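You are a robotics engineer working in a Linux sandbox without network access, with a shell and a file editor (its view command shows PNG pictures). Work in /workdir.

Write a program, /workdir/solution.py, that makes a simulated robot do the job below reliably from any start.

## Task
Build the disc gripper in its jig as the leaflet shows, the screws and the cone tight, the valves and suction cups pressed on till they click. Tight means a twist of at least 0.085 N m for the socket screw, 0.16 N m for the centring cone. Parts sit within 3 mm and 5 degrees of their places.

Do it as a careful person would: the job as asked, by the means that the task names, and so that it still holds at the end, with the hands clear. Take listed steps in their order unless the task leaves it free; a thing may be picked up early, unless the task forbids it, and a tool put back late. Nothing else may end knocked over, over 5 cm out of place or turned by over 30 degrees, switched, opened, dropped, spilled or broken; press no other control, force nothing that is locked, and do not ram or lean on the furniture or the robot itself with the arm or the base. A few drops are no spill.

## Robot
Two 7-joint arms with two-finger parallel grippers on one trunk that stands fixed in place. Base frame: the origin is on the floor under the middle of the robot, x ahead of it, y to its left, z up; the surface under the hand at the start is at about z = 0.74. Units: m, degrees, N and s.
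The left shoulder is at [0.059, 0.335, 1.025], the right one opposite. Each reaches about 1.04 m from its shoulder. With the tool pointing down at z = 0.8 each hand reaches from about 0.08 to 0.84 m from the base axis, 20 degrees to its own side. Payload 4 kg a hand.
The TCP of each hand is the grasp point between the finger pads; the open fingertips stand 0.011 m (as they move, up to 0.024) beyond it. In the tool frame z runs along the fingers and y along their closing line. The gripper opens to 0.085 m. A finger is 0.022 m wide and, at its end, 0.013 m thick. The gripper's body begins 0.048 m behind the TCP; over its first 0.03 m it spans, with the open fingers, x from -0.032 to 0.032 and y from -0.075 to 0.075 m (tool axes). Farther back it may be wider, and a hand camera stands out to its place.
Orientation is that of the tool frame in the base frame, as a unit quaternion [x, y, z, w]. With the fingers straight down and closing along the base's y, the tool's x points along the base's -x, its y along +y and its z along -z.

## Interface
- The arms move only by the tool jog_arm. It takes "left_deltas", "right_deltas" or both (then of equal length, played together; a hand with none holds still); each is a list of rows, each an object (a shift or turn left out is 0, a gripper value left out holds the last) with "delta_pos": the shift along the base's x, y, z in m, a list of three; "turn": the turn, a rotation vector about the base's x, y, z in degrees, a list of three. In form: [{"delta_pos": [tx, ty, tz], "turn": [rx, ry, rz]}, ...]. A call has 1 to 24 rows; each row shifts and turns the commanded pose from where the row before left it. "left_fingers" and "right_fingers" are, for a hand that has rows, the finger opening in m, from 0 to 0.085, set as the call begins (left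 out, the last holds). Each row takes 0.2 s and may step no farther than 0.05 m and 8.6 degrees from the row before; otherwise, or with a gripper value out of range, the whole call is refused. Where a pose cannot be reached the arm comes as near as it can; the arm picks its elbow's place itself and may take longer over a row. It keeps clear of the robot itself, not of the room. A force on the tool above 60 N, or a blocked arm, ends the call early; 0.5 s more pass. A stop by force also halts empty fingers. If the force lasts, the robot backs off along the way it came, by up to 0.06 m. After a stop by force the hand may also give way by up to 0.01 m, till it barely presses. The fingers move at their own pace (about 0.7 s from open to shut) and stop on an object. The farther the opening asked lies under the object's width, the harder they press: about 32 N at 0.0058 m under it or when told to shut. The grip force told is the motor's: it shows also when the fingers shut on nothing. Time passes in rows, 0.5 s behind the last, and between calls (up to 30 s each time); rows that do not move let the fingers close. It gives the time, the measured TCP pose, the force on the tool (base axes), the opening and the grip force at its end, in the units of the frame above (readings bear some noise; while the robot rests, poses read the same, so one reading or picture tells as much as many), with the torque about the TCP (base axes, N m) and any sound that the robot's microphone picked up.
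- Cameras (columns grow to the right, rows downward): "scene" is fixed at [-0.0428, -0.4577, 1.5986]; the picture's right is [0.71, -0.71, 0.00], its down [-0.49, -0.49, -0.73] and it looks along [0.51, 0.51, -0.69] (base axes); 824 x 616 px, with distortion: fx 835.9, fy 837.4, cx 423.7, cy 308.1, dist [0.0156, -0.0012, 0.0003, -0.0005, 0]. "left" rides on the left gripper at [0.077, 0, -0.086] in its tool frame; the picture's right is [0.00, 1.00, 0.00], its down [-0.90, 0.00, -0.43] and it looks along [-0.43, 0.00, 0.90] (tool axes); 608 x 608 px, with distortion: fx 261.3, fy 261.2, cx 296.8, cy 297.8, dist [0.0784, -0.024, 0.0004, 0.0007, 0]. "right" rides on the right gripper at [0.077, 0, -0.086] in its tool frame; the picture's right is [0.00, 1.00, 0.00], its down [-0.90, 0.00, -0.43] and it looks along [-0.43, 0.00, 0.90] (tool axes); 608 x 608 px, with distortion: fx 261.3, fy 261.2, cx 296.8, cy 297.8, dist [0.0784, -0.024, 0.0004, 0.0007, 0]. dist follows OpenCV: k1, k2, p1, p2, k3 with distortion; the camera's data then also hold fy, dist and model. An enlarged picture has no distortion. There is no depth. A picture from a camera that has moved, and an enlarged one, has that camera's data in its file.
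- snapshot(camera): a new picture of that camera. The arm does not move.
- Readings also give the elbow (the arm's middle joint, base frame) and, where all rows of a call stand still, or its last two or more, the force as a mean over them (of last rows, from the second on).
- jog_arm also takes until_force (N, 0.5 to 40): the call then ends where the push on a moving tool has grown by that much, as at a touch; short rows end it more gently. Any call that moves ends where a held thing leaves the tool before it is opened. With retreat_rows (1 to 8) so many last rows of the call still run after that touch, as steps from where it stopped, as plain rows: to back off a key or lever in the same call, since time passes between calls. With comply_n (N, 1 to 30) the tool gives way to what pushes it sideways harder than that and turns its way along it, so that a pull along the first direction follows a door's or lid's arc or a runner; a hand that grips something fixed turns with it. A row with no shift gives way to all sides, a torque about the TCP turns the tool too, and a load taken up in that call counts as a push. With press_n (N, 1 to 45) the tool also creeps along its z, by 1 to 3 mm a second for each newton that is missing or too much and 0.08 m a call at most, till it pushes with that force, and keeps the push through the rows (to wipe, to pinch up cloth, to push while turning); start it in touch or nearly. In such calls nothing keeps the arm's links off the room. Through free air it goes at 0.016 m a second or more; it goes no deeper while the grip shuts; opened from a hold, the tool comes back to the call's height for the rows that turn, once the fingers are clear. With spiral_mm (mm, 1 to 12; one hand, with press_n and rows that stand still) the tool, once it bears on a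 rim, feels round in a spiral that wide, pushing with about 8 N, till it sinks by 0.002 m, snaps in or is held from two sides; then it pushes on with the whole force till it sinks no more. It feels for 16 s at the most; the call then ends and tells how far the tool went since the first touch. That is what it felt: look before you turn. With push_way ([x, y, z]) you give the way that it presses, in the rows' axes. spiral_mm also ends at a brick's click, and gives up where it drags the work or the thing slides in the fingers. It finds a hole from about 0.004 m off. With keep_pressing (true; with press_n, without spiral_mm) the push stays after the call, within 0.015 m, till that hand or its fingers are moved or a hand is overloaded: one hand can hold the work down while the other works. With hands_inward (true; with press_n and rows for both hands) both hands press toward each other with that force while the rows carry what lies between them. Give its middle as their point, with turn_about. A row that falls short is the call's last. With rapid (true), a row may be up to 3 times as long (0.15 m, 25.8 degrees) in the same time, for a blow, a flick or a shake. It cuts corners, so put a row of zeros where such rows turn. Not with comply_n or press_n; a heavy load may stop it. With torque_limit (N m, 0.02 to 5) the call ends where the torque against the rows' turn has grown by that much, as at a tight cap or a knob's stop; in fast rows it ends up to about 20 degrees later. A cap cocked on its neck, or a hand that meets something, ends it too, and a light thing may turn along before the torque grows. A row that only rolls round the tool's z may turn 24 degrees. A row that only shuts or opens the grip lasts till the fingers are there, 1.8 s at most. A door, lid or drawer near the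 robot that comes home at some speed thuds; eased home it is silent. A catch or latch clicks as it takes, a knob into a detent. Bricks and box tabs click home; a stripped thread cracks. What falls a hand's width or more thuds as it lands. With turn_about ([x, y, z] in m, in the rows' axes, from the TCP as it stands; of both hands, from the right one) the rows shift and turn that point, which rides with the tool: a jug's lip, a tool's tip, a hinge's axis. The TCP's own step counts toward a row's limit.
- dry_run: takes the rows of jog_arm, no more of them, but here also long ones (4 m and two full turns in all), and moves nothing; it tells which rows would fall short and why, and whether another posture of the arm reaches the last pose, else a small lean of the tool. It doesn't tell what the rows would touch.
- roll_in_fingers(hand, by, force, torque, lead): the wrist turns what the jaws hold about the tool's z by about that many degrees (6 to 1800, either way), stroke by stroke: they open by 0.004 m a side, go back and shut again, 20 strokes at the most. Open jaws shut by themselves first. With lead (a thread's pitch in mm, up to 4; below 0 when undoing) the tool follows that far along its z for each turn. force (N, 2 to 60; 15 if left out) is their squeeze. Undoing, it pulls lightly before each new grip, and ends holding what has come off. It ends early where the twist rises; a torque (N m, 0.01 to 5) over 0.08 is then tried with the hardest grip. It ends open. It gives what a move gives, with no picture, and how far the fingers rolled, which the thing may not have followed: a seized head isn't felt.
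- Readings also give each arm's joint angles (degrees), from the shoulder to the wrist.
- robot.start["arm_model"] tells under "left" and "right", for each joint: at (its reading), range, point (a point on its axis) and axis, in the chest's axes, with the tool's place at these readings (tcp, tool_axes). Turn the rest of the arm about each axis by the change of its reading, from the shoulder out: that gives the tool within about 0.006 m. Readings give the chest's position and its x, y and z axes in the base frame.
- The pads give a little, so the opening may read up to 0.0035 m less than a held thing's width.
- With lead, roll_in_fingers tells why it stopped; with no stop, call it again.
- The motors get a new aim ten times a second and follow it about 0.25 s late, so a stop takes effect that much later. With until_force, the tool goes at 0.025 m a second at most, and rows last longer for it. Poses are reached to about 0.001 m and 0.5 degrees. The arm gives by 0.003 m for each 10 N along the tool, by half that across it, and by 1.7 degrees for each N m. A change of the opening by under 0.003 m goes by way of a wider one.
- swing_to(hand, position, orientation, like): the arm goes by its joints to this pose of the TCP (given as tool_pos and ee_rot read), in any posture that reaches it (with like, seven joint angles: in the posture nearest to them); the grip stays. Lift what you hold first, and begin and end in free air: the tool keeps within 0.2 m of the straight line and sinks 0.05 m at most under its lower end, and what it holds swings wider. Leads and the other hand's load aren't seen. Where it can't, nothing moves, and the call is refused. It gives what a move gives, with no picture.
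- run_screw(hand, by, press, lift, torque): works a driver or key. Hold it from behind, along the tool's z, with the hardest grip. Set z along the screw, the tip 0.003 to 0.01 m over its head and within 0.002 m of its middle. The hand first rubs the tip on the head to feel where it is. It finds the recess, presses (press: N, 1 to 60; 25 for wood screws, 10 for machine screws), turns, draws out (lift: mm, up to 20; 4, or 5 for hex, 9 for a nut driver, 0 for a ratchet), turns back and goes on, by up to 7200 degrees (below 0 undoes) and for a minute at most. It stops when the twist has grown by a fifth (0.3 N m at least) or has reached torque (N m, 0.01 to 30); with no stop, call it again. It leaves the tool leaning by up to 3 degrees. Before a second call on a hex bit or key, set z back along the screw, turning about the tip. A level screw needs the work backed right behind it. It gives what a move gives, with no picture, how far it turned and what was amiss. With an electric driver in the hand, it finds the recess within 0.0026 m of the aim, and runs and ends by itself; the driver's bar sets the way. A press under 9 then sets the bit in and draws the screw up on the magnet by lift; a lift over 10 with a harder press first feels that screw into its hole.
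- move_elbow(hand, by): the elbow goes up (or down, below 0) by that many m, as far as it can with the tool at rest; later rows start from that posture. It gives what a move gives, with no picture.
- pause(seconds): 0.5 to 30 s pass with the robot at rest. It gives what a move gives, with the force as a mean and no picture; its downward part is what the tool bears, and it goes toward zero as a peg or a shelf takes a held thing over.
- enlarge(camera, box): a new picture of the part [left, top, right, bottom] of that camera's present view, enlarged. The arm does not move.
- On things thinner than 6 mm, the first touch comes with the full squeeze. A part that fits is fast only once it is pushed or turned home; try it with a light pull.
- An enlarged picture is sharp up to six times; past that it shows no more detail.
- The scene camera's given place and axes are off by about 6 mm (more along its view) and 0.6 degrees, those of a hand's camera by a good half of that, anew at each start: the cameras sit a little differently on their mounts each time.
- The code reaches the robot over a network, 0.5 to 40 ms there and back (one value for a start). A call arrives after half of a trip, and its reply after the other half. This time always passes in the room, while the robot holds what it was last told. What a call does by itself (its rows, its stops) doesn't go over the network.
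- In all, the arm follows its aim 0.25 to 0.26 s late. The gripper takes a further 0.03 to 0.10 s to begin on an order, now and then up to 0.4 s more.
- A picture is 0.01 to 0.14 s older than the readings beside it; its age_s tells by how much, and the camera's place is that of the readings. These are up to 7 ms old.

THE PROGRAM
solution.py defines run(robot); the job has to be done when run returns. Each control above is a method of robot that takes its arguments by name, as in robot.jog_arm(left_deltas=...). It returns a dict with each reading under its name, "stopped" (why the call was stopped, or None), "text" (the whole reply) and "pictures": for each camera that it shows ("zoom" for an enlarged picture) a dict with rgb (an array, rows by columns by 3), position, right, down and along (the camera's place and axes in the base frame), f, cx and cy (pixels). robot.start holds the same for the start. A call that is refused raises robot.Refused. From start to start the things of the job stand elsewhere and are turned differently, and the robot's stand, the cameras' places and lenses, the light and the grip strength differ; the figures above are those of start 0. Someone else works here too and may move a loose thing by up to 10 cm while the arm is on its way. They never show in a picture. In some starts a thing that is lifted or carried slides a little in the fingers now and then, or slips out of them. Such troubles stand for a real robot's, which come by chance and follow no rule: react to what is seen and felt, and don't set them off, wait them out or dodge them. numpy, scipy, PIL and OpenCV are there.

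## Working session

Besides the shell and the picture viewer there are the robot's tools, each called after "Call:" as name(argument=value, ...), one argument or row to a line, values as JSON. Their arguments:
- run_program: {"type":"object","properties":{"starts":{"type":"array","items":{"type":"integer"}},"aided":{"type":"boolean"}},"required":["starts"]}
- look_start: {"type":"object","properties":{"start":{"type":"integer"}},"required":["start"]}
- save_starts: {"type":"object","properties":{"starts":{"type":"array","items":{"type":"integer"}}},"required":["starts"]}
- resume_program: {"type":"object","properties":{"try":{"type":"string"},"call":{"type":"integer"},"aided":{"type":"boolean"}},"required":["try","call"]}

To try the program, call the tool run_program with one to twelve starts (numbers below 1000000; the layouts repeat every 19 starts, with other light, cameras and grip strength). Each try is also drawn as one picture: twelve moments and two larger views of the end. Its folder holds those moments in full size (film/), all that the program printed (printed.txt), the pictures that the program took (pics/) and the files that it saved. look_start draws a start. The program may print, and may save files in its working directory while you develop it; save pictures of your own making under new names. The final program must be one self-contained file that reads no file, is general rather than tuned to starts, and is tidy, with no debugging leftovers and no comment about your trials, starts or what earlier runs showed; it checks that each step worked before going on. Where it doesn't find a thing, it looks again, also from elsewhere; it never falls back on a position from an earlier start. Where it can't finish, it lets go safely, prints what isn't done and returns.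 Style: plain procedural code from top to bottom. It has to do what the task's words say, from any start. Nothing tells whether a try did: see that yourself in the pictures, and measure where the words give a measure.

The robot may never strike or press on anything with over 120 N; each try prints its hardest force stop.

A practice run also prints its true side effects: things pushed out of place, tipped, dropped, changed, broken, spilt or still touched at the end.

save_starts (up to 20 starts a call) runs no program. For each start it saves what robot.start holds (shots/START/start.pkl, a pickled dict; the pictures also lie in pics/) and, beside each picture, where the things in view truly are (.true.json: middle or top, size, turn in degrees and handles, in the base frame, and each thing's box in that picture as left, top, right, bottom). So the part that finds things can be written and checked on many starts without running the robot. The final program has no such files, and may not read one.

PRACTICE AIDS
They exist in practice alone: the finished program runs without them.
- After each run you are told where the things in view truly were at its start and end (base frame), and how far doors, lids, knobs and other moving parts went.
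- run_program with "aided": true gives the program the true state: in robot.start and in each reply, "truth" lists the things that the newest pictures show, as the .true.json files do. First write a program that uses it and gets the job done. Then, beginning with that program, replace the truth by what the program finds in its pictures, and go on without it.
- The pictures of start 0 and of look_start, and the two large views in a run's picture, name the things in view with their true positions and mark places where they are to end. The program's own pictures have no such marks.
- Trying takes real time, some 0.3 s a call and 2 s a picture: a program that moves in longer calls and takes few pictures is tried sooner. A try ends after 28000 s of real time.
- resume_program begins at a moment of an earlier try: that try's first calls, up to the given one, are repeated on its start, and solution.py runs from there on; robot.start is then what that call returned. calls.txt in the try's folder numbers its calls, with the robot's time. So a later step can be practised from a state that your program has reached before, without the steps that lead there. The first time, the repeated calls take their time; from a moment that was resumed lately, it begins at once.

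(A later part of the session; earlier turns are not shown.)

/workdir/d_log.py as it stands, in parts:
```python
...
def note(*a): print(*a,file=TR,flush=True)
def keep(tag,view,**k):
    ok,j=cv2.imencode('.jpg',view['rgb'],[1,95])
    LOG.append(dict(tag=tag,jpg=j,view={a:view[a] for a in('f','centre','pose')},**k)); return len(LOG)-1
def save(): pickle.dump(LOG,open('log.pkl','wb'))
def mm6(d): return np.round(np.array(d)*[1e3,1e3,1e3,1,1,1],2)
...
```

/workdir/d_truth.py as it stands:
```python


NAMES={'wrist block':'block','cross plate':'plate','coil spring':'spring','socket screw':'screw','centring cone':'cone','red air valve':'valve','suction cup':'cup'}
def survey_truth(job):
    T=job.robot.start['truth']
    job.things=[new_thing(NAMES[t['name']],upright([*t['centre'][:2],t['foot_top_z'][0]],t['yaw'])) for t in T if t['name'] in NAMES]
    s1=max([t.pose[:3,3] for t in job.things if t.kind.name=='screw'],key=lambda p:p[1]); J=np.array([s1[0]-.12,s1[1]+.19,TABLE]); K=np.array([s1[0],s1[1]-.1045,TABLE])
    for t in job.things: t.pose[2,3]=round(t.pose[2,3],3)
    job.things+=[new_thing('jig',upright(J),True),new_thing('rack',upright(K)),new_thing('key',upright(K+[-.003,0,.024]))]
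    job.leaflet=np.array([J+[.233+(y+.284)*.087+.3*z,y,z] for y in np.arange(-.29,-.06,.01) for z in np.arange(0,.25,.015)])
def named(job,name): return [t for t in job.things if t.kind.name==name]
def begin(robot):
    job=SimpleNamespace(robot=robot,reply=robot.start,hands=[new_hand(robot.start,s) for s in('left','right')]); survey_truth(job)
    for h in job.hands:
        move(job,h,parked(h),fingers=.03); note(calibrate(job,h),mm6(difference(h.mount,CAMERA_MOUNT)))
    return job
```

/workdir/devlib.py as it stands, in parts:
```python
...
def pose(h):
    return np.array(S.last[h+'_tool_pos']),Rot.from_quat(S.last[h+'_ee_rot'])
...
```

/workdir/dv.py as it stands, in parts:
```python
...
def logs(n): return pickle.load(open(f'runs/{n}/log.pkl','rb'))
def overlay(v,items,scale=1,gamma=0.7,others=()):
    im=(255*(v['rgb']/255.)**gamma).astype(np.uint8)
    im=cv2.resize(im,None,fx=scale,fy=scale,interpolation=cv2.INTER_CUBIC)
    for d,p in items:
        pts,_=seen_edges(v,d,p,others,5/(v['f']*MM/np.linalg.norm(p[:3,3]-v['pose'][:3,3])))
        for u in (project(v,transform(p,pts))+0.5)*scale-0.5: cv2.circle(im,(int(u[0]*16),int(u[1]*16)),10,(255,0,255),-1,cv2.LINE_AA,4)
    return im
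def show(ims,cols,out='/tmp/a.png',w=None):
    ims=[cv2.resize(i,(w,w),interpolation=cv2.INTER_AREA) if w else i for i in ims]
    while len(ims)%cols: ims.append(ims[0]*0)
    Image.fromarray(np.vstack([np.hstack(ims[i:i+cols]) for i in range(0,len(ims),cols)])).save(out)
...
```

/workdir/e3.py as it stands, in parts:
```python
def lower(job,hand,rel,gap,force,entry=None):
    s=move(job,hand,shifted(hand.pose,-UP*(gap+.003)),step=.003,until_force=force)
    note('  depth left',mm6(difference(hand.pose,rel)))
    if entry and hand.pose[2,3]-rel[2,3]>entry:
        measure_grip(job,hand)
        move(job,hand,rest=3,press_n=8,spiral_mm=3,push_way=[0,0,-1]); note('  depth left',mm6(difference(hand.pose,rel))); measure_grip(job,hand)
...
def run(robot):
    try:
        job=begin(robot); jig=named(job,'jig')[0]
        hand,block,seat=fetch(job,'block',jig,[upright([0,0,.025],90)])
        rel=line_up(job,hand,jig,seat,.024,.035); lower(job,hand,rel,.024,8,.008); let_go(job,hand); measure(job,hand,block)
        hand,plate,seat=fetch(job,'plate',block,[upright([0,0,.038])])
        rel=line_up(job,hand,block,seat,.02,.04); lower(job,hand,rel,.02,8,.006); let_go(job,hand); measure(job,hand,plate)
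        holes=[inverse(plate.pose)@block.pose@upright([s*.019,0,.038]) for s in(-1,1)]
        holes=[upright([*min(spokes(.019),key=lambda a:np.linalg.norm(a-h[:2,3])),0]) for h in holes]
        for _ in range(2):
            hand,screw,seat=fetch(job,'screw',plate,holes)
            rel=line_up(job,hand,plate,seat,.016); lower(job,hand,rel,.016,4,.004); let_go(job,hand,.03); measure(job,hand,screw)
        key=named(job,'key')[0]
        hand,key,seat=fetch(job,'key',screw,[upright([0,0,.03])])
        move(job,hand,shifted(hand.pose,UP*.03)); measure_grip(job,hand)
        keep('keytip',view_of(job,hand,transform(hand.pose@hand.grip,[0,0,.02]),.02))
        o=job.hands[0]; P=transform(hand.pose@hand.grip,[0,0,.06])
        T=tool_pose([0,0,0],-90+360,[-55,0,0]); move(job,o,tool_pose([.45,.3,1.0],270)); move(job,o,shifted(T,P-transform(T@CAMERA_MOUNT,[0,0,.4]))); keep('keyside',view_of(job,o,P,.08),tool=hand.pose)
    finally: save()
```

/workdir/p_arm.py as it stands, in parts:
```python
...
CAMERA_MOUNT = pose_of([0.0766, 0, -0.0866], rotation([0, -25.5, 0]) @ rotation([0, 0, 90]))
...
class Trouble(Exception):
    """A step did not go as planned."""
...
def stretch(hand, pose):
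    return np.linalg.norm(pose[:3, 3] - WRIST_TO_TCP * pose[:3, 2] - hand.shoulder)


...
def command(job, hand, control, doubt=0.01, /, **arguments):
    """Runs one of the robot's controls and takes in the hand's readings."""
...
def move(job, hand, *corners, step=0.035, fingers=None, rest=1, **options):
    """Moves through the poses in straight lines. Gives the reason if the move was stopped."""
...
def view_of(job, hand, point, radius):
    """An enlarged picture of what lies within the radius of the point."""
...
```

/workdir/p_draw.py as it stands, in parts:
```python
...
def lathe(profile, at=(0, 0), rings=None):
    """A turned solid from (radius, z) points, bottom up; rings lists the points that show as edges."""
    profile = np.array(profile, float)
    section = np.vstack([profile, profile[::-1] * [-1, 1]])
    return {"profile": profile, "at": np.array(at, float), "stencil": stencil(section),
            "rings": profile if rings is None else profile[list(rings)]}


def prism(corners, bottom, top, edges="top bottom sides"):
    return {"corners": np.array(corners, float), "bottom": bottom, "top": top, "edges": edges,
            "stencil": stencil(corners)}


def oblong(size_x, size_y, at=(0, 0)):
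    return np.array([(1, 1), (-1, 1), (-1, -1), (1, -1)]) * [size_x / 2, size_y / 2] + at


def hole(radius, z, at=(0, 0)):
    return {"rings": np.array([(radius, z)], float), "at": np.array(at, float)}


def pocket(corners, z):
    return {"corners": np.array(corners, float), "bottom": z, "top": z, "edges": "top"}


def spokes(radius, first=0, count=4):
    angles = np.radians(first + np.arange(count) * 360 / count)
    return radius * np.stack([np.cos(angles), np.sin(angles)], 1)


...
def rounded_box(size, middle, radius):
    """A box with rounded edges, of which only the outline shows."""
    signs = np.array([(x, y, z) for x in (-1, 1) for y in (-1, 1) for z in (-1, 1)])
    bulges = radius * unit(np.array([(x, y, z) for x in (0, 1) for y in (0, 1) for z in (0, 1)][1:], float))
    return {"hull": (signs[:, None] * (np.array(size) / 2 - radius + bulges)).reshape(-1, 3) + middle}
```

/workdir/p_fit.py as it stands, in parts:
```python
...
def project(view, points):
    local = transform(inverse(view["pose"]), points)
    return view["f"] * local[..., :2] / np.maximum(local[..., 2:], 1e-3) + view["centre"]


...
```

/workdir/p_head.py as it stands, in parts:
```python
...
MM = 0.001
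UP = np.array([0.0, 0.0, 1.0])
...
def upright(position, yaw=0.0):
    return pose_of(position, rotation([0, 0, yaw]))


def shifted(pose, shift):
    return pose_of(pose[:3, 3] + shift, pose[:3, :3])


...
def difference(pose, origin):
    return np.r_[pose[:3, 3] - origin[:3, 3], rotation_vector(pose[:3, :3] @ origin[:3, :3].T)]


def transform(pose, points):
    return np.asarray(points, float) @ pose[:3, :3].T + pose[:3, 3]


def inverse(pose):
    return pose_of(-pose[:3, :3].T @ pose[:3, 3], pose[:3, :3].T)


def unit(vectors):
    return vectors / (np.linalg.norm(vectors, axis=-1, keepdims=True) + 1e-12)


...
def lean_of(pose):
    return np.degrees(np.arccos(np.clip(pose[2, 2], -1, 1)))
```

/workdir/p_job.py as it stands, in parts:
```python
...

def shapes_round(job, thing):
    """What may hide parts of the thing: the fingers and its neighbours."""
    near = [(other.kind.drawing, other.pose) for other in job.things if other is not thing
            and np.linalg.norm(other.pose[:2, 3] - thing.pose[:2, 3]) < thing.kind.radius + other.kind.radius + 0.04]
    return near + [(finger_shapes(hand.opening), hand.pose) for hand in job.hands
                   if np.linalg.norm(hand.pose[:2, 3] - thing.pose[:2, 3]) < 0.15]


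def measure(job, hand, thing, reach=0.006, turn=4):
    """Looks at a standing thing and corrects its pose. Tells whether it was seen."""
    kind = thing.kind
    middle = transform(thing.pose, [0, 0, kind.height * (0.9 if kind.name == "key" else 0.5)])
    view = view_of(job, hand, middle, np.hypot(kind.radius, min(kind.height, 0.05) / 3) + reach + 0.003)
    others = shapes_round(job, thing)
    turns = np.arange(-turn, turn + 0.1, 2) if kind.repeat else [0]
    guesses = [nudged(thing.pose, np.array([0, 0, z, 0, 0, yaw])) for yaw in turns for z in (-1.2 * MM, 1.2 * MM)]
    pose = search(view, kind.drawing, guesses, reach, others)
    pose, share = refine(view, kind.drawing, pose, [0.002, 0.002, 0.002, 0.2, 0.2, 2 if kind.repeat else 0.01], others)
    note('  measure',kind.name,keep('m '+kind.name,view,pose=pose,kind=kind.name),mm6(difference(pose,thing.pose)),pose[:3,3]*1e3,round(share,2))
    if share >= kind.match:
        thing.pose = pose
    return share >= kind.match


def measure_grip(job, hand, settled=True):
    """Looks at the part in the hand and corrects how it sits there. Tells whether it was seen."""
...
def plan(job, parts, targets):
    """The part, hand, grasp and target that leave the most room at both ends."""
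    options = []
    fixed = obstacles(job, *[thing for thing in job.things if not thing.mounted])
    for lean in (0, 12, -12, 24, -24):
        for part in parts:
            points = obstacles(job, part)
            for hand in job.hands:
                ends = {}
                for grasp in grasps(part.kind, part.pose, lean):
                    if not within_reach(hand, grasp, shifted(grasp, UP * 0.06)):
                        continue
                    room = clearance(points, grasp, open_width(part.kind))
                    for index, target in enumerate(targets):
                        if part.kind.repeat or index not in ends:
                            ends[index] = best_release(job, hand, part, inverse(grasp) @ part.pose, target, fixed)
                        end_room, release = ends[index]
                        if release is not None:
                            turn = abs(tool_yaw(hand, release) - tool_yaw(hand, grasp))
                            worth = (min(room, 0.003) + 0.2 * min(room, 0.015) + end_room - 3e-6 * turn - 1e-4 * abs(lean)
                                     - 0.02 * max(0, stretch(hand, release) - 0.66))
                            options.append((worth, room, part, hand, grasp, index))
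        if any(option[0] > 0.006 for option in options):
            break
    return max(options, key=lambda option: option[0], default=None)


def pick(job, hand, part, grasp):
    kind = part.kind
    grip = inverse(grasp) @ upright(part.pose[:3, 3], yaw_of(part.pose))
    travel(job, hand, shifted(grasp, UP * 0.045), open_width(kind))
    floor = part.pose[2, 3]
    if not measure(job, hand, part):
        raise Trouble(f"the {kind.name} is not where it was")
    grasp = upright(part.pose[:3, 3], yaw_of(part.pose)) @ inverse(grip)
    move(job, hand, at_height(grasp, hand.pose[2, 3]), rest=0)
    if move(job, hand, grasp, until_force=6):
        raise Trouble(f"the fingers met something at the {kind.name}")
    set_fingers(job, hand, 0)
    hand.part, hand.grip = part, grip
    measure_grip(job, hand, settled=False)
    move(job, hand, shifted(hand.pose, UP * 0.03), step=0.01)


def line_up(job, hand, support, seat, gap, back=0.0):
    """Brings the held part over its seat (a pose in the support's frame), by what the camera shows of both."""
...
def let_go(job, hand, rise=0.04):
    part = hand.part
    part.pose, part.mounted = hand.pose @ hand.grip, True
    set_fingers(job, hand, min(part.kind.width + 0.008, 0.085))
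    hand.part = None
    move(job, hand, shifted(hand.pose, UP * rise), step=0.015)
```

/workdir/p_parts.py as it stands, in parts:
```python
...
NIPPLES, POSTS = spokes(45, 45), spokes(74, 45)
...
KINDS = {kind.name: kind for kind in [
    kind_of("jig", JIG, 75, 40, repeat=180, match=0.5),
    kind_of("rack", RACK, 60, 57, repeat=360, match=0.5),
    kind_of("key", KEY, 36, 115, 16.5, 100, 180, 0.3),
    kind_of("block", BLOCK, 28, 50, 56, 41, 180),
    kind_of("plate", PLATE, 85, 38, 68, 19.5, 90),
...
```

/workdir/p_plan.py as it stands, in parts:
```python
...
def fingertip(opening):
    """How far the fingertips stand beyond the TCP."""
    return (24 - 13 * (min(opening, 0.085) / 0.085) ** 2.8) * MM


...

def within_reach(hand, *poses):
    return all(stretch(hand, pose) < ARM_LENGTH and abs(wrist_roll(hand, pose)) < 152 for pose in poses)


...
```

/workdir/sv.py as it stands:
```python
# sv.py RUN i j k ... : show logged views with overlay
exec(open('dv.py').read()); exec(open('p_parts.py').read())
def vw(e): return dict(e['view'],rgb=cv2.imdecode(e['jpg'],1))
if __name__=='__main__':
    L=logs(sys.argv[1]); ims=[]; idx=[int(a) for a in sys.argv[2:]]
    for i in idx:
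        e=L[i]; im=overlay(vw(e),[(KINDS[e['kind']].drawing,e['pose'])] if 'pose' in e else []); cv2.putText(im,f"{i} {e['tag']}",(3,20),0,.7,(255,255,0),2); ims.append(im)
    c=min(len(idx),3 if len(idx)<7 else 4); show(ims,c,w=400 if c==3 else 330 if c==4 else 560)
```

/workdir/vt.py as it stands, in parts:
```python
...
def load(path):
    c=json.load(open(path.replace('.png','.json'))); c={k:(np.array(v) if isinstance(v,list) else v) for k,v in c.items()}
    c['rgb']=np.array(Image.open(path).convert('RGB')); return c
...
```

View /tmp/a.png

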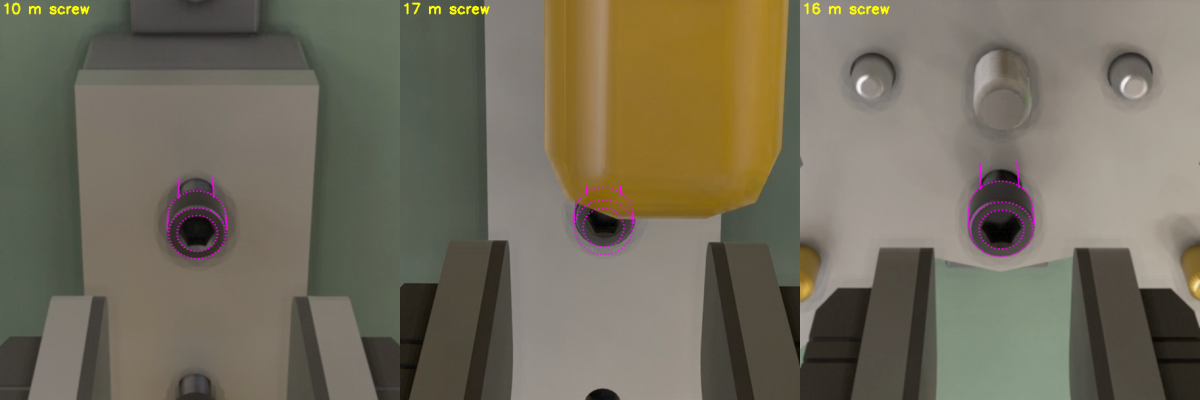

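```bash
cd /workdir; cat > ed.py <<'E'
def sub(f,a,b,n=1):
    s=open(f).read(); assert a in s,(f,a); assert n==0 or s.count(a)==n,(f,a,s.count(a)); open(f,'w').write(s.replace(a,b))
def between(f,a,b,new):
    s=open(f).read(); i=s.index(a); j=s.index(b,i) if b else len(s); open(f,'w').write(s[:i]+new+s[j:])
E
python3 - <<'E'
from ed import *
sub('p_plan.py','def within_reach','''def in_sight(points, pose, point):
    """Whether the camera of a hand in this pose has a free view of the point."""
    line = transform(pose, CAMERA_MOUNT[:3, 3]) - point
    along = (points - point) @ unit(line)
    aside = np.linalg.norm(points - point - along[:, None] * unit(line), axis=1)
    return not np.any((along > 0.03) & (along < np.linalg.norm(line)) & (aside < 0.013))


def within_reach''')
sub('p_job.py','''                    if not within_reach(hand, grasp, shifted(grasp, UP * 0.06)):
''','''                    hover = shifted(grasp, UP * 0.045)
                    if not (within_reach(hand, grasp, hover) and in_sight(points, hover, middle_of(part))):
''')
sub('p_job.py','''- 0.02 * max(0, stretch(hand, release) - 0.66))''','''- 0.02 * max(0, stretch(hand, release) - 0.66) - 0.05 * max(0, stretch(hand, grasp) - 0.66))''')
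sub('p_job.py','''    middle = transform(thing.pose, [0, 0, kind.height * (0.9 if kind.name == "key" else 0.5)])
    view = view_of(job, hand, middle,''','''    view = view_of(job, hand, middle_of(thing),''')
sub('p_job.py','def shapes_round','''def middle_of(thing):
    return transform(thing.pose, [0, 0, thing.kind.height - min(thing.kind.height / 2, 0.015)])


def shapes_round''')
sub('p_job.py','''    floor = part.pose[2, 3]
''','')
sub('p_job.py','''    if move(job, hand, grasp, until_force=6):
        raise Trouble(f"the fingers met something at the {kind.name}")
''','''    if move(job, hand, grasp, until_force=6, rest=0):
        raise Trouble(f"the fingers met something at the {kind.name}")
    if not kind.repeat:
        lean = np.radians(180 - lean_of(grasp))
        gap = (grasp[2, 3] - part.pose[2, 3] - fingertip(hand.opening) * np.cos(lean) - 0.009 * np.sin(lean)
               - (0.006 if kind.name == "screw" else 0))
        if not move(job, hand, shifted(hand.pose, -UP * (gap + 0.004)), step=0.001, until_force=3):
            raise Trouble(f"the fingers find no ground at the {kind.name}")
        note('  ground',round((hand.pose[2,3]+gap-grasp[2,3])*1e3,1))
        move(job, hand, shifted(hand.pose, UP * gap), rest=0)
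''')
sub('e3.py',"rel=line_up(job,hand,plate,seat,.016); lower(job,hand,rel,.016,4,.004)","seat=shifted(seat,-UP*.002); rel=line_up(job,hand,plate,seat,.017); lower(job,hand,rel,.014,4,.005)")
E
python3 build.py p_head.py p_draw.py p_parts.py p_fit.py p_arm.py d_log.py p_plan.py p_job.py d_truth.py e3.py; python3 -c "import ast;ast.parse(open('solution.py').read())"
```

```text
(no output)
```

Call:
run_program(
  starts=[10],
  aided=true,
)

```text
start 10: the program ran to its end; ended at 163 s after 89 calls; force stops 0; side effects: grip key is still touched; picture: runs/014_start10/film.png
truly, at the start (base frame, m): wrist block middle [0.476, 0.162, 0.765], turned -93.0 degrees; cross plate middle [0.592, -0.03, 0.759], turned 10.0 degrees; coil spring middle [0.379, 0.167, 0.751], turned 126.0 degrees; coil spring middle [0.569, 0.106, 0.751], turned 91.0 degrees; coil spring middle [0.45, -0.183, 0.751], turned 14.0 degrees; coil spring middle [0.357, -0.048, 0.751], turned -161.0 degrees; socket screw middle [0.588, -0.17, 0.775], turned -90.0 degrees; socket screw middle [0.588, -0.21, 0.775], turned -90.0 degrees; centring cone middle [0.497, -0.145, 0.764], turned 86.0 degrees; red air valve middle [0.442, 0.311, 0.752], turned -28.0 degrees; red air valve middle [0.398, 0.005, 0.752], turned -98.0 degrees; red air valve middle [0.511, 0.254, 0.752], turned 5.0 degrees; red air valve middle [0.315, 0.116, 0.752], turned 109.0 degrees; suction cup middle [0.341, -0.169, 0.751], turned -125.0 degrees; suction cup middle [0.39, 0.089, 0.751], turned -171.0 degrees; suction cup middle [0.397, -0.174, 0.751], turned -63.0 degrees
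truly, at the end (base frame, m): wrist block middle [0.468, 0.02, 0.79], turned -90.0 degrees; cross plate middle [0.468, 0.019, 0.822], turned 0.0 degrees; coil spring middle [0.379, 0.167, 0.751], turned 126.0 degrees; coil spring middle [0.569, 0.106, 0.751], turned 91.0 degrees; coil spring middle [0.45, -0.183, 0.751], turned 14.0 degrees; coil spring middle [0.357, -0.048, 0.751], turned -161.0 degrees; socket screw middle [0.468, 0.039, 0.811], turned 108.0 degrees; socket screw middle [0.468, 0.001, 0.811], turned -44.0 degrees; centring cone middle [0.497, -0.145, 0.764], turned 86.0 degrees; red air valve middle [0.442, 0.311, 0.752], turned -28.0 degrees; red air valve middle [0.398, 0.005, 0.752], turned -98.0 degrees; red air valve middle [0.511, 0.254, 0.752], turned 5.0 degrees; red air valve middle [0.315, 0.116, 0.752], turned 109.0 degrees; suction cup middle [0.341, -0.169, 0.751], turned -125.0 degrees; suction cup middle [0.39, 0.089, 0.751], turned -171.0 degrees; suction cup middle [0.397, -0.174, 0.751], turned -63.0 degrees
```

```bash
cd /workdir; cat > tr.sh <<'E'
#!/bin/bash
# tr.sh RUN 'sed range' : compact trace
sed -n "$2p" runs/$1/trace.txt | sed -E "s/ e \[[^]]*\]//; s/ jog_ / /; s/'(left|right)_fingers': /f/; s/'//g; s/until_force: /uf/; s/  +/ /g; s/\[ /[/g; s/stopped in row [0-9]+ \((left|right) hand\): //; s/the commanded pose is now the measured one//; s/the (left|right) tool went since the first touch/went/" | if [ -z "$3" ]; then sed -E 's/ T \[[^]]*\]//'; else cat; fi | cut -c1-${W:-200}
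E
chmod +x tr.sh; ./tr.sh 014_start10 '/== screw/,$' | grep -v "^#.*F.*o [0-9.]* [0-9.]* *$"; python3 - <<'E'
exec(open('sv.py').read().split('if __name__')[0])
L=logs('014_start10'); print(len(L)); show([overlay(vw(e),[(KINDS[e['kind']].drawing,e['pose'])] if 'pose' in e else []) for e in (L[-5],L[-3],L[-2],L[-1])],4,w=400)
E
```

```text
== screw 0.006334509380616787 0
 measure screw 10 [0.92 -0.39 -1.75 0.01 -0. -0. ] [588.92 -170.39 762.25] 0.74
#42 84.1 r {uf3} [590. -171.1 796.7] y-90 F [-1.2, 0.8, 0.8] o 0.0235 0.2 [TOUCH]
 ground 4.8
 free [0.87 -0.15 38.4 ] 0.79
 grip screw 11 [2.4 -0.19 0. 0.6 1.21 -0. ] [2.4 -0.19 36. ] 0.79
 free [0.21 -0.39 38.87] 0.75
 grip screw 12 [0. -0.26 -0.56 0.66 -1.11 -0. ] [2.4 -0.44 35.44] 0.75
 measure plate 13 [0.81 -1.71 -0.07 -0.15 0.2 -0.19] [468.81 19.32 802.57] 0.89
#52 101.4 r {uf4} [467.6 42.2 850.6] y-255 F [0.3, -0.8, 1.5] o 0.0101 38.5 [TOUCH]
 depth left [-1.11 1.39 14.7 0.07 -0.27 -0.04]
 free [-0.01 -0.36 39.07] 0.82
 grip screw 14 [0. 0.02 -0.14 -0.08 -0.23 0. ] [2.4 -0.42 35.3 ] 0.82
#54 105.9 r {press_n: 8, spiral_mm: 3, push_way: [0, 0, -1]} [467.2 40.8 838.6] y-256 F [1.4, -0.6, 0.7] o 0.0101 39.6 [went: [-0.0008, -0.0021, -0.01], it sank and bears again, or is held from two si
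 depth left [-1.51 0.01 2.63 -0.07 -0.45 -0.11]
 free [0.64 -0.34 38.67] 0.82
 grip screw 15 [0. 0.04 0.61 -0.09 0.22 0. ] [2.4 -0.38 35.91] 0.82
 measure screw 16 [-1.01 1.66 -2.42 -0.01 0.01 -0. ] [466.64 39.92 800.24] 0.83
== screw 0.005826728603138048 12
 measure screw 17 [-1.12 -2.88 -1.78 0.03 -0. -0. ] [586.88 -212.88 762.22] 0.81
#63 120.6 r {uf3} [588.4 -209.1 798.2] y-120 F [-1.1, -0.7, 0.6] o 0.023 0.3 [TOUCH]
 ground 4.9
 free [6.5 -0.04 39.38] 0.77
 grip screw 18 [3.06 -0.08 0. 0.23 1.2 0. ] [7.95 -0.08 36.99] 0.77
 free [6.09 -0.05 39.85] 0.81
 grip screw 19 [0. -0.02 -0.22 0.03 -0.28 -0. ] [7.95 -0.1 36.77] 0.81
 measure plate 20 [-0.93 0.66 -0.51 0.19 -0.07 1.49] [467.88 19.98 802.06] 0.82
 depth left [0. 0. 0. 0. 0. -0.]
 measure screw 21 [0.26 -1.3 -1.49 0.03 0.02 0. ] [468.5 -0.32 798.59] 0.85
== key 0.04387154018354451 0
 measure key 22 [-0.42 -3.26 -3.96 0.02 0.02 -0.02] [584.58 -277.76 760.04] 0.88
 free [3.3 -1.02 101.07] 0.3
 grip key 23 [3.3 -1.02 1.07 0.19 -0.08 0.24] [3.3 -1.02 101.07] 0.3
 free [2.26 2.23 104.29] 0.41
 grip key 24 [-1.05 3.25 3.22 -0.77 0.13 -0.59] [2.26 2.23 104.29] 0.41
27
```

View /tmp/a.png

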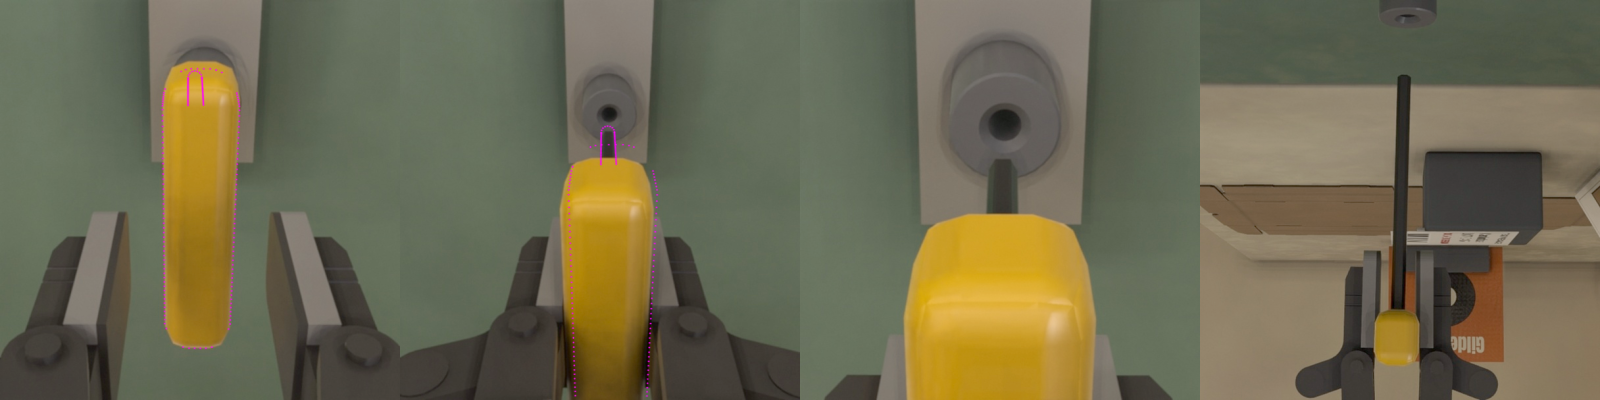

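```bash
cd /workdir; cat > /tmp/k.py <<'E'
exec(open('sv.py').read().split('if __name__')[0]); exec(open('p_arm.py').read())
L=logs('014_start10'); e=L[-1]; v=vw(e); T=e['tool']
# rectify the plane x=0 (shaft) and x=+35 (handle end) of the tool frame
ims=[]
for X in(0.,.034):
    yy,zz=np.meshgrid(np.arange(-25,25,.125),np.arange(-35,110,.125),indexing='ij')
    P=np.stack([yy*0+X,yy*MM,zz*MM],-1); u=project(v,transform(T,P)).astype(np.float32)
    im=cv2.remap(v['rgb'],u[...,0],u[...,1],cv2.INTER_CUBIC); im=(255*(im/255.)**.55).astype(np.uint8)
    for z in range(-30,110,10): cv2.line(im,((z+35)*8,0),((z+35)*8,40),(255,255,0)); cv2.putText(im,str(z),((z+35)*8,55),0,.45,(255,255,0))
    ims.append(im[:330])
Image.fromarray(np.vstack(ims)).save('/tmp/a.png'); print(transform(inverse(T),v['pose'][:3,3]),T[:3,3])
E
python3 /tmp/k.py; ./tr.sh 014_start10 '/== key/,$' | head -9
```

```text
[ 0.39  0.   -0.02] [ 0.58 -0.28  0.92]
== key 0.04387154018354451 0
#76 144.7 r {f0.0295} [584.2 -274.2 908.8] y-90 F [-0.5, 0.4, 0.5] o 0.0293 0.0 
 measure key 22 [-0.42 -3.26 -3.96 0.02 0.02 -0.02] [584.58 -277.76 760.04] 0.88
#78 145.9 r [584.6 -277.8 908.8] y-90 F [0.3, 0.0, -0.7] o 0.0293 0.1 
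#79 148.3 r {uf6} [584.3 -278.4 860. ] y-90 F [-0.7, -0.3, -0.3] o 0.0293 0.0 
#80 150.3 r {f0.0} [584.3 -278.4 860. ] y-90 F [2.7, -0.1, -0.3] o 0.0158 38.6 
 free [3.3 -1.02 101.07] 0.3
 grip key 23 [3.3 -1.02 1.07 0.19 -0.08 0.24] [3.3 -1.02 101.07] 0.3
#82 152.3 r [584.3 -278.4 890. ] y-90 F [0.4, 1.0, -0.5] o 0.0158 38.2 
```

View /tmp/a.png

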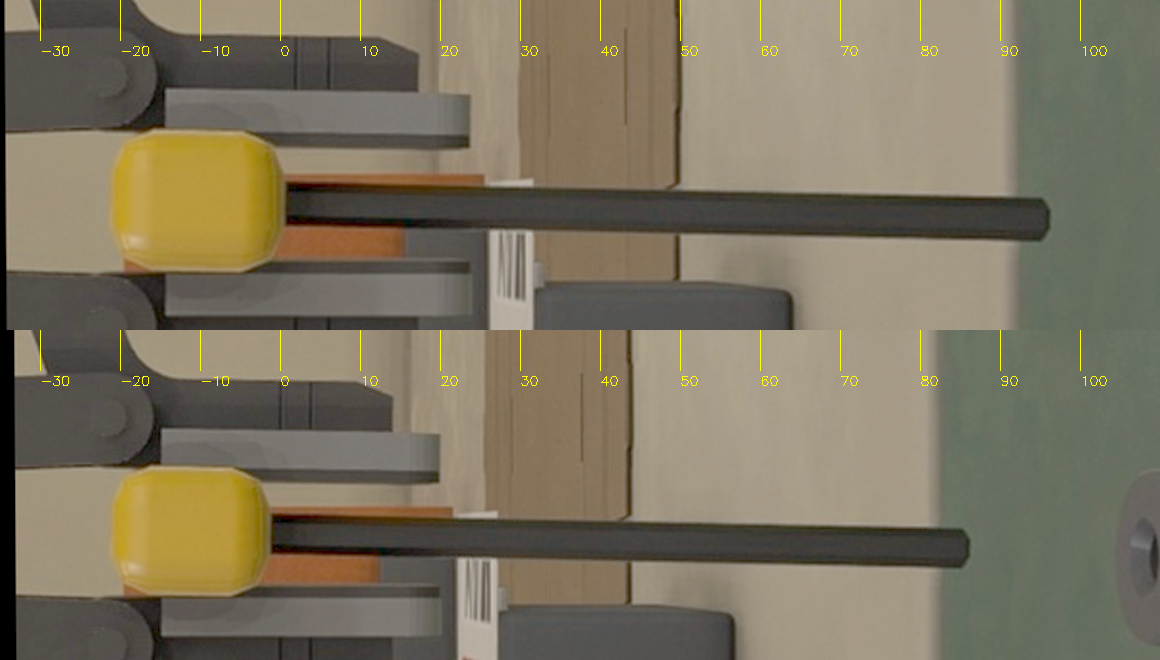

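```bash
cd /workdir; python3 - <<'E'
from ed import *
between('p_parts.py','JIG = ','BLOCK = ','''JIG = [pocket(oblong(25.1, 37.1), 41), prism(oblong(56.2, 68.3), 26, 41, "top"),
       prism(oblong(78.3, 98.2), 0, 26, "top"), prism(oblong(23.3, 145.9), 0, 7.2, "top"),
       hole(4.4, 10.1, (0, 62)), hole(4.4, 10.1, (0, -62))]
RACK = [lathe([(11.2, 33), (11.2, 59.6)]), hole(4.5, 59.6), prism(oblong(40, 162, (0, 45.5)), 0, 33, "top")]
KEY = [rounded_box((16, 70, 20), (0, 0, 107), 5), prism(oblong(15, 68), 98, 116, ""),
       lathe([(2.6, 0.6), (2.6, 97)], rings=[0])]
''')
sub('p_parts.py','KEY, 36, 115, 16.5, 100,','KEY, 36, 117, 16, 105,')
sub('p_parts.py','RACK, 60, 57','RACK, 60, 60')
sub('p_job.py','(0.006 if kind.name','(0.009 if kind.name')
sub('p_job.py','''    if share >= kind.match:
        thing.pose = pose
''','''    if kind.radius < 0.02 or kind.name == "key":
        sight = middle_of(thing) - view["pose"][:3, 3]
        pose = shifted(pose, sight * (thing.pose[2, 3] - pose[2, 3]) / sight[2])
    if share >= kind.match:
        thing.pose = pose
''')
sub('d_truth.py','K+[-.003,0,.024]','K+[-.003,0,.025]')
open('d_log.py','a').write('''
CK={}
def checkpoint(job,name):
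    CK[name]=pickle.dumps({k:v for k,v in vars(job).items() if k not in('robot','reply')}|{'NC':NC[0]}); note('CHECKPOINT',name,NC[0]); pickle.dump(CK,open('ck.pkl','wb'))
def restore(robot):
    import base64,zlib
    d=pickle.loads(zlib.decompress(base64.b64decode(STATE))); NC[0]=d.pop('NC'); job=SimpleNamespace(robot=robot,reply=robot.start,**d)
    for t in job.things: t.kind=KINDS[t.kind.name]
    return job
''')
open('build.py','w').write('''import sys,pickle,base64,zlib,ast
a=sys.argv[1:]; st='STATE=None\\n' if any(x.startswith('d_') for x in a) else ''
if '-r' in a:
    i=a.index('-r'); b=pickle.load(open(f'runs/{a[i+1]}/ck.pkl','rb'))[a[i+2]]; print('call',pickle.loads(b)['NC']); st='STATE=%r\\n'%base64.b64encode(zlib.compress(b)); a=a[:i]
s=''.join(open(f).read() for f in a)+st; ast.parse(s); open('solution.py','w').write(s)
''')
E
cat > e3.py <<'E'
def lower(job,hand,rel,gap,force,entry=None):
    z=hand.pose[2,3]-gap
    s=move(job,hand,shifted(hand.pose,-UP*(gap+.003)),step=.002,until_force=force)
    note('  depth left',mm6(difference(hand.pose,rel)))
    if entry and hand.pose[2,3]-rel[2,3]>entry:
        measure_grip(job,hand)
        move(job,hand,rest=3,press_n=8,spiral_mm=3,push_way=[0,0,-1]); note('  depth left',mm6(difference(hand.pose,rel))); measure_grip(job,hand)
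def fetch(job,name,support,seats):
    _,room,part,hand,grasp,i=plan(job,[t for t in named(job,name) if not t.mounted],[support.pose@s for s in seats]); note('==',name,room,round(180-lean_of(grasp)))
    pick(job,hand,part,grasp); return hand,part,seats.pop(i)
def first(job):
    jig=named(job,'jig')[0]
    hand,block,seat=fetch(job,'block',jig,[upright([0,0,.025],90)])
    rel=line_up(job,hand,jig,seat,.024,.035); lower(job,hand,rel,.024,8,.008); let_go(job,hand); measure(job,hand,block)
    hand,plate,seat=fetch(job,'plate',block,[upright([0,0,.038])])
    rel=line_up(job,hand,block,seat,.02,.04); lower(job,hand,rel,.02,8,.006); let_go(job,hand); measure(job,hand,plate)
    holes=[inverse(plate.pose)@block.pose@upright([s*.019,0,.038]) for s in(-1,1)]
    holes=[upright([*min(spokes(.019),key=lambda a:np.linalg.norm(a-h[:2,3])),-.003]) for h in holes]; job.holes=list(holes)
    for _ in range(2):
        hand,screw,seat=fetch(job,'screw',plate,holes)
        rel=line_up(job,hand,plate,seat,.018); lower(job,hand,rel,.015,4,.007); let_go(job,hand,.03); measure(job,hand,screw)
def keys(job):
    plate=named(job,'plate')[0]
    hand,key,seat=fetch(job,'key',plate,[shifted(job.holes[0],UP*.022)])
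    move(job,hand,shifted(hand.pose,UP*.02)); measure_grip(job,hand)
    for hole_ in job.holes:
        rel=line_up(job,hand,plate,shifted(hole_,UP*.022),.006)
        for i in range(3):
            r=command(job,hand,'run_screw',hand=hand.side,by=5000,press=10,lift=5,torque=.15); keep('after',view_of(job,hand,plate.pose[:3,3]+UP*.02,.04))
            if r['stopped']: break
        move(job,hand,shifted(hand.pose,UP*.02)); measure_grip(job,hand)
    rack=named(job,'rack')[0]
    rel=line_up(job,hand,rack,upright([0,0,.025]),.045); lower(job,hand,rel,.045,5,.02); let_go(job,hand,.05)
def cone(job):
    plate=named(job,'plate')[0]
    hand,part,seat=fetch(job,'cone',plate,[upright([0,0,.008])])
    rel=line_up(job,hand,plate,seat,.022); lower(job,hand,rel,.022,4)
    for i in range(4):
        r=command(job,hand,'roll_in_fingers',hand=hand.side,by=1800,force=15,torque=.25,lead=1.0); note('  depth left',mm6(difference(hand.pose,rel))); keep('after',view_of(job,hand,plate.pose[:3,3]+UP*.03,.05))
        if r['stopped']: break
    let_go(job,hand,.05); measure(job,hand,part)
def small(job,name,spots,z,gap,entry,n):
    plate=named(job,'plate')[0]; seats=[upright([*(a*MM),z]) for a in spots]
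    for _ in range(n):
        hand,part,seat=fetch(job,name,plate,seats)
        rel=line_up(job,hand,plate,seat,gap); lower(job,hand,rel,gap,4,entry)
        if name!='spring':
            move(job,hand,shifted(hand.pose,-UP*.02),step=.001,until_force=25); note('  depth left',mm6(difference(hand.pose,rel))); measure_grip(job,hand)
        let_go(job,hand,.04); measure(job,hand,part)
def run(robot):
    try:
        job=restore(robot) if STATE else begin(robot)
        if not STATE: job.step=0
        for i,f in enumerate([first,keys,cone,lambda j:small(j,'valve',NIPPLES,.008,.017,.0075,4),lambda j:small(j,'spring',POSTS,.008,.037,.026,4),lambda j:small(j,'cup',POSTS,.028,.018,.009,3)]):
            if i>=job.step: job.step=i; checkpoint(job,str(i)); f(job)
    finally: save()
E
python3 build.py p_head.py p_draw.py p_parts.py p_fit.py p_arm.py d_log.py p_plan.py p_job.py d_truth.py e3.py
```

```text
(no output)
```

Call:
run_program(
  starts=[10],
  aided=true,
)

```text
start 10: the program crashed; ended at 830 s after 297 calls; force stops 0; side effects: none; picture: runs/015_start10/film.png
truly, at the start (base frame, m): wrist block middle [0.476, 0.162, 0.765], turned -93.0 degrees; cross plate middle [0.592, -0.03, 0.759], turned 10.0 degrees; coil spring middle [0.379, 0.167, 0.751], turned 126.0 degrees; coil spring middle [0.569, 0.106, 0.751], turned 91.0 degrees; coil spring middle [0.45, -0.183, 0.751], turned 14.0 degrees; coil spring middle [0.357, -0.048, 0.751], turned -161.0 degrees; socket screw middle [0.588, -0.17, 0.775], turned -90.0 degrees; socket screw middle [0.588, -0.21, 0.775], turned -90.0 degrees; centring cone middle [0.497, -0.145, 0.764], turned 86.0 degrees; red air valve middle [0.442, 0.311, 0.752], turned -28.0 degrees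; red air valve middle [0.398, 0.005, 0.752], turned -98.0 degrees; red air valve middle [0.511, 0.254, 0.752], turned 5.0 degrees; red air valve middle [0.315, 0.116, 0.752], turned 109.0 degrees; suction cup middle [0.341, -0.169, 0.751], turned -125.0 degrees; suction cup middle [0.39, 0.089, 0.751], turned -171.0 degrees; suction cup middle [0.397, -0.174, 0.751], turned -63.0 degrees
truly, at the end (base frame, m): wrist block middle [0.468, 0.02, 0.79], turned -90.0 degrees; cross plate middle [0.468, 0.02, 0.822], turned 1.0 degrees; coil spring middle [0.52, -0.032, 0.821], turned 126.0 degrees; coil spring middle [0.52, 0.072, 0.821], turned 91.0 degrees; coil spring middle [0.416, 0.072, 0.821], turned -156.0 degrees; coil spring middle [0.416, -0.033, 0.821], turned -157.0 degrees; socket screw middle [0.468, 0.001, 0.811], turned 135.0 degrees; centring cone middle [0.468, 0.02, 0.835], turned -135.0 degrees; red air valve middle [0.499, 0.052, 0.823], turned -33.0 degrees; red air valve middle [0.5, -0.012, 0.823], turned -139.0 degrees; red air valve middle [0.436, -0.012, 0.823], turned -7.0 degrees; red air valve middle [0.436, 0.051, 0.823], turned 103.0 degrees; suction cup middle [0.341, -0.169, 0.751], turned -125.0 degrees; suction cup middle [0.39, 0.089, 0.751], turned -171.0 degrees; suction cup middle [0.384, -0.123, 0.751], turned -65.0 degrees; suction cup middle [0.336, -0.001, 0.751], turned -5.0 degrees
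Traceback (most recent call last):
  File "solution.py", line 913, in run
    if i>=job.step: job.step=i; checkpoint(job,str(i)); f(job)
                                                        ~^^^^^
  File "solution.py", line 912, in <lambda>
    for i,f in enumerate([first,keys,cone,lambda j:small(j,'valve',NIPPLES,.008,.017,.0075,4),lambda j:small(j,'spring',POSTS,.008,.037,.026,4),lambda j:small(j,'cup',POSTS,.028,.018,.009,3)]):
                                                                                                                                                         ~~~~~^^^^^^^^^^^^^^^^^^^^^^^^^^^^^^^^
  File "solution.py", line 903, in small
    hand,part,seat=fetch(job,name,plate,seats)
                   ~~~~~^^^^^^^^^^^^^^^^^^^^^^
  File "solution.py", line 868, in fetch
    pick(job,hand,part,grasp); return hand,part,seats.pop(i)
    ~~~~^^^^^^^^^^^^^^^^^^^^^
  File "solution.py", line 804, in pick
    raise Trouble(f"the {kind.name} is not where it was")
<run_path>.Trouble: the cup is not where it was
```

```bash
cd /workdir; W=420 ./tr.sh 015_start10 '/== key/,/== valve/' T | grep -v "^#.*F.*o [0-9.]* [0-9.]* *$" | grep -v free; grep -n "depth left" runs/015_start10/trace.txt | head -5
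```

```text
== key 0.047040154428791156 0
 measure key 20 [-0.53 -0.91 -0.91 0.02 -0.01 0.08] [584.47 -275.41 764.09] 0.97
 grip key 21 [-1.36 -0.7 3.17 0.16 0.43 0.13] [-1.36 -0.7 108.17] 0.33
 grip key 22 [-0.81 1.07 2.26 -0.12 0.01 -0.17] [-2.17 0.37 110.42] 0.3
 grip key 23 [4.04 0.39 0.39 -0.21 0.39 0.43] [1.87 0.76 110.81] 0.53
 measure plate 24 [-0.96 -1.02 0.8 0.04 0.1 -0.27] [467.8 20.34 802.35] 0.88
#89 228.2 r run_ {by: 5000, press: 10, lift: 5, torque: 0.15} [467.5 39.6 927. ] y-64 F [1.1, -0.2, -0.2] T [-0.04, -0.03, 0.0] o 0.0154 38.7 [turned: 0.0, stopped: the bit has found no recess]
 grip key 26 [1.51 -0.95 -1.72 0.42 -0.14 -0.09] [3.39 -0.19 109.09] 0.61
 grip key 27 [1.77 -0.13 -0.84 0.07 0.06 -0.3 ] [5.16 -0.32 108.25] 0.48
 measure plate 28 [-0.09 -0.21 -0.52 -0. -0.03 0.21] [467.71 20.13 801.83] 0.83
#98 304.5 r run_ {by: 5000, press: 10, lift: 5, torque: 0.15} [471.9 4.3 927.4] y-65 F [-0.6, -0.1, -0.5] T [0.01, 0.03, 0.01] o 0.0154 38.7 [turned: 0.0, stopped: the bit has found no recess]
 grip key 30 [-0.95 -0.01 1.89 0.11 -0.31 0.11] [4.21 -0.33 110.14] 0.47
 grip key 31 [-0.91 0.02 0.88 0.01 -0.06 0.26] [3.3 -0.31 111.02] 0.51
 measure rack 32 [0.38 0.64 -0.24 0.02 -0. 0.02] [588.38 -273.86 739.76] 0.59
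#107 318.1 r {uf5} [589.6 -271.5 904.3] y-270 F [-0.7, -0.1, 0.1] T [0.02, 0.01, -0.03] o 0.0154 38.7 [TOUCH]
 depth left [0.7 -0.17 28.46 0.09 0.05 -0.23]
 grip key 33 [0. -0.01 1.1 0.01 0.33 0.34] [3.3 -0.32 112.12] 0.45
#109 324.9 r {press_n: 8, spiral_mm: 3, push_way: [0, 0, -1]} [586. -273.5 868.6] y-270 F [-0.2, 0.6, 0.1] T [0.0, 0.03, 0.01] o 0.0154 38.6 [went: [-0.0018, -0.0014, -0.036], it sank and bears again, or is held from two sides; ]
 depth left [-2.88 -2.17 -7.23 -1.52 -1.09 -0.39]
 grip key 34 [1.85 -0.06 5.5 -0.59 -0.07 1.48] [5.15 -0.38 117.62] 0.36
CHECKPOINT 2 112
== cone 0.015551354021588153 0
 measure cone 35 [0.47 0.71 0.12 0.12 -0.06 -0. ] [497.47 -144.29 740.12] 0.81
#120 349.5 l {uf3} [497.1 -144. 759.4] y251 F [0.6, -0.2, 1.4] T [0.0, 0.03, -0.01] o 0.0502 0.1 [TOUCH]
 ground -1.6
 grip cone 36 [0.23 -0.15 0.16 0.3 0.38 0. ] [0.23 -0.15 36.16] 0.73
 grip cone 37 [-0.46 -0.11 0.42 0.18 0.06 -0. ] [-0.24 -0.27 36.57] 0.71
 measure plate 38 [0.66 -0.07 1.29 -0. -0.09 -0.18] [468.37 20.06 803.12] 0.88
#130 369.3 l {uf4} [467.3 19.9 852.1] y30 F [0.5, 0.3, 0.1] T [-0.03, 0.05, 0.03] o 0.0371 38.9 [TOUCH]
 depth left [-0.61 0.1 4.37 -0.06 -0.03 -0.08]
#131 431.1 l roll {by: 1800, force: 15, torque: 0.25, lead: 1.0} [467.5 19.1 850.4] y300 F [0.4, 0.2, 0.1] T [-0.03, -0.01, 0.03] o 0.0548 0.2 [fingers rolled: 810.0, strokes: 6]
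 depth left [-0.41 -0.7 2.71 -0.06 0.15 -90.07]
#133 498.1 l roll {by: 1800, force: 15, torque: 0.25, lead: 1.0} [467.3 20.6 851.8] y85 F [0.2, 0.8, -0.1] T [-0.01, 0.02, 0.02] o 0.0548 0.1 [fingers rolled: 605.0, strokes: 6, stopped: the twist at the wrist rose to the torque asked for]
 depth left [-0.61 0.79 4.1 -0.8 -0.41 54.93]
 measure cone 41 [-1.2 -0.67 -4.06 0. 0.1 0. ] [466.59 20.13 811.16] 0.73
CHECKPOINT 3 137
== valve 0.03825459945103163 0
23:  depth left [ 0.  0. -3.  0.  0. -0.]
43:  depth left [ 0.  0. -3.  0. -0. -0.]
66:  depth left [ 0.  0.  0. -0. -0. -0.]
89:  depth left [-0.69 -1.72  3.31  0.09  0.12 -0.11]
134:  depth left [ 0.7  -0.17 28.46  0.09  0.05 -0.23]
```

```bash
cd /workdir; python3 sv.py 015_start10 21 23 25 27 29 31; ./tr.sh 015_start10 '/== valve/,$' | grep -v "^#.*F.*o [0-9.]* [0-9.]* *$" | grep -v -e free -e "measure plate" -e uf3 | sed -E 's/\[[-0-9. ]*\] \[([-0-9. ]*)\]/[\1]/' | cut -c1-150 | awk 'NR<=26 || /depth|==|went|ground/' | head -64
```

```text
== valve 0.03825459945103163 0
 measure valve 42 [441.66 310.09 739.69] 0.91
 ground 0.7
 grip valve 43 [-0.09 -0.02 29. ] 0.97
 grip valve 44 [-0.09 -0.04 29.15] 0.91
#151 534.5 l {uf4} [499.8 52.3 840.7] y30 F [-0.4, -0.4, 1.5] o 0.0145 38.9 [TOUCH]
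 depth left [1.66 0.43 0.78 -0.28 0.06 0.06]
#152 539.1 l {uf25} [502.2 52.7 837.9] y31 F [-0.6, -0.4, 2.6] o 0.014 39.3 [heard: snap, TOUCH]
 depth left [4.06 0.83 -1.98 -0.33 -0.19 0.31]
 grip valve 46 [-0.09 0.09 30.02] 0.87
 measure valve 47 [499.51 51.43 808.58] 0.67
== valve 0.03812118478077502 0
 measure valve 48 [314.74 115.64 739.57] 0.96
 ground -0.7
 grip valve 49 [0.58 0.04 29. ] 0.87
 grip valve 50 [0.58 0.17 29.27] 0.88
#171 573.7 r {uf4} [436.8 52.6 846.7] y-16 F [0.0, -0.6, 1.8] o 0.0143 38.8 [TOUCH]
 depth left [-0.64 -0.11 7.33 0.21 -0.1 0.09]
#172 578.8 r {uf25} [436.5 54.7 837.1] y-16 F [-5.8, -1.0, 19.8] o 0.0141 38.1 [heard: snap]
 depth left [-0.94 1.98 -2.27 0.08 -0.2 0.2 ]
 grip valve 52 [0.58 -0.25 28.43] 0.92
 measure valve 53 [439.88 51.81 809.57] 0.59
== valve 0.05 0
 measure valve 54 [510.76 254.18 739.94] 0.98
 ground 0.2
 grip valve 55 [-0.09 -0.31 29. ] 0.89
 depth left [-0.15 -2.19 8.41 0.13 -0.16 -0.37]
#194 621.8 l {press_n: 8, spiral_mm: 3, push_way: [0, 0, -1]} [435.2 -12.3 839.8] y14 F [1.1, 1.3, 2.6] o 0.0139 38.6 [went: [-0.0005, 0.0003, -0.0085
 depth left [-0.25 -1.51 0.41 0.24 -0.14 -0.15]
 depth left [-2.34 -3.19 -1.42 0.49 -0.23 -0.48]
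== valve 0.004120565343837663 24
 ground 1.2
 depth left [0.74 1.5 8.44 0.16 0.07 0.01]
#217 664.2 r {press_n: 8, spiral_mm: 3, push_way: [0, 0, -1]} [495.4 -8.5 841.7] y-211 F [-0.3, -0.3, 2.0] o 0.0141 38.9 [went: [-0.0003, -0.0001, -0.
 depth left [0.94 0.61 2.03 -0.05 -0.59 0.13]
 depth left [1.64 -0.38 0.41 0.18 -0.8 -0.06]
== spring 0.026148775487606756 0
 ground 0.5
 depth left [0.31 1.12 25.71 0.08 -0.04 -0.27]
== spring 0.02056237858574137 0
 ground 0.8
 depth left [-0.04 1.19 -2.11 -0.01 0.08 -0.14]
== spring 0.03400124905381467 24
 ground 0.8
 depth left [0. 0. -3. 0. -0. 0.]
== spring 0.03284854318122159 24
 ground 0.3
 depth left [-0.36 -0.19 -0.68 -0.1 0.12 0.12]
== cup 0.023769206632146028 0
```

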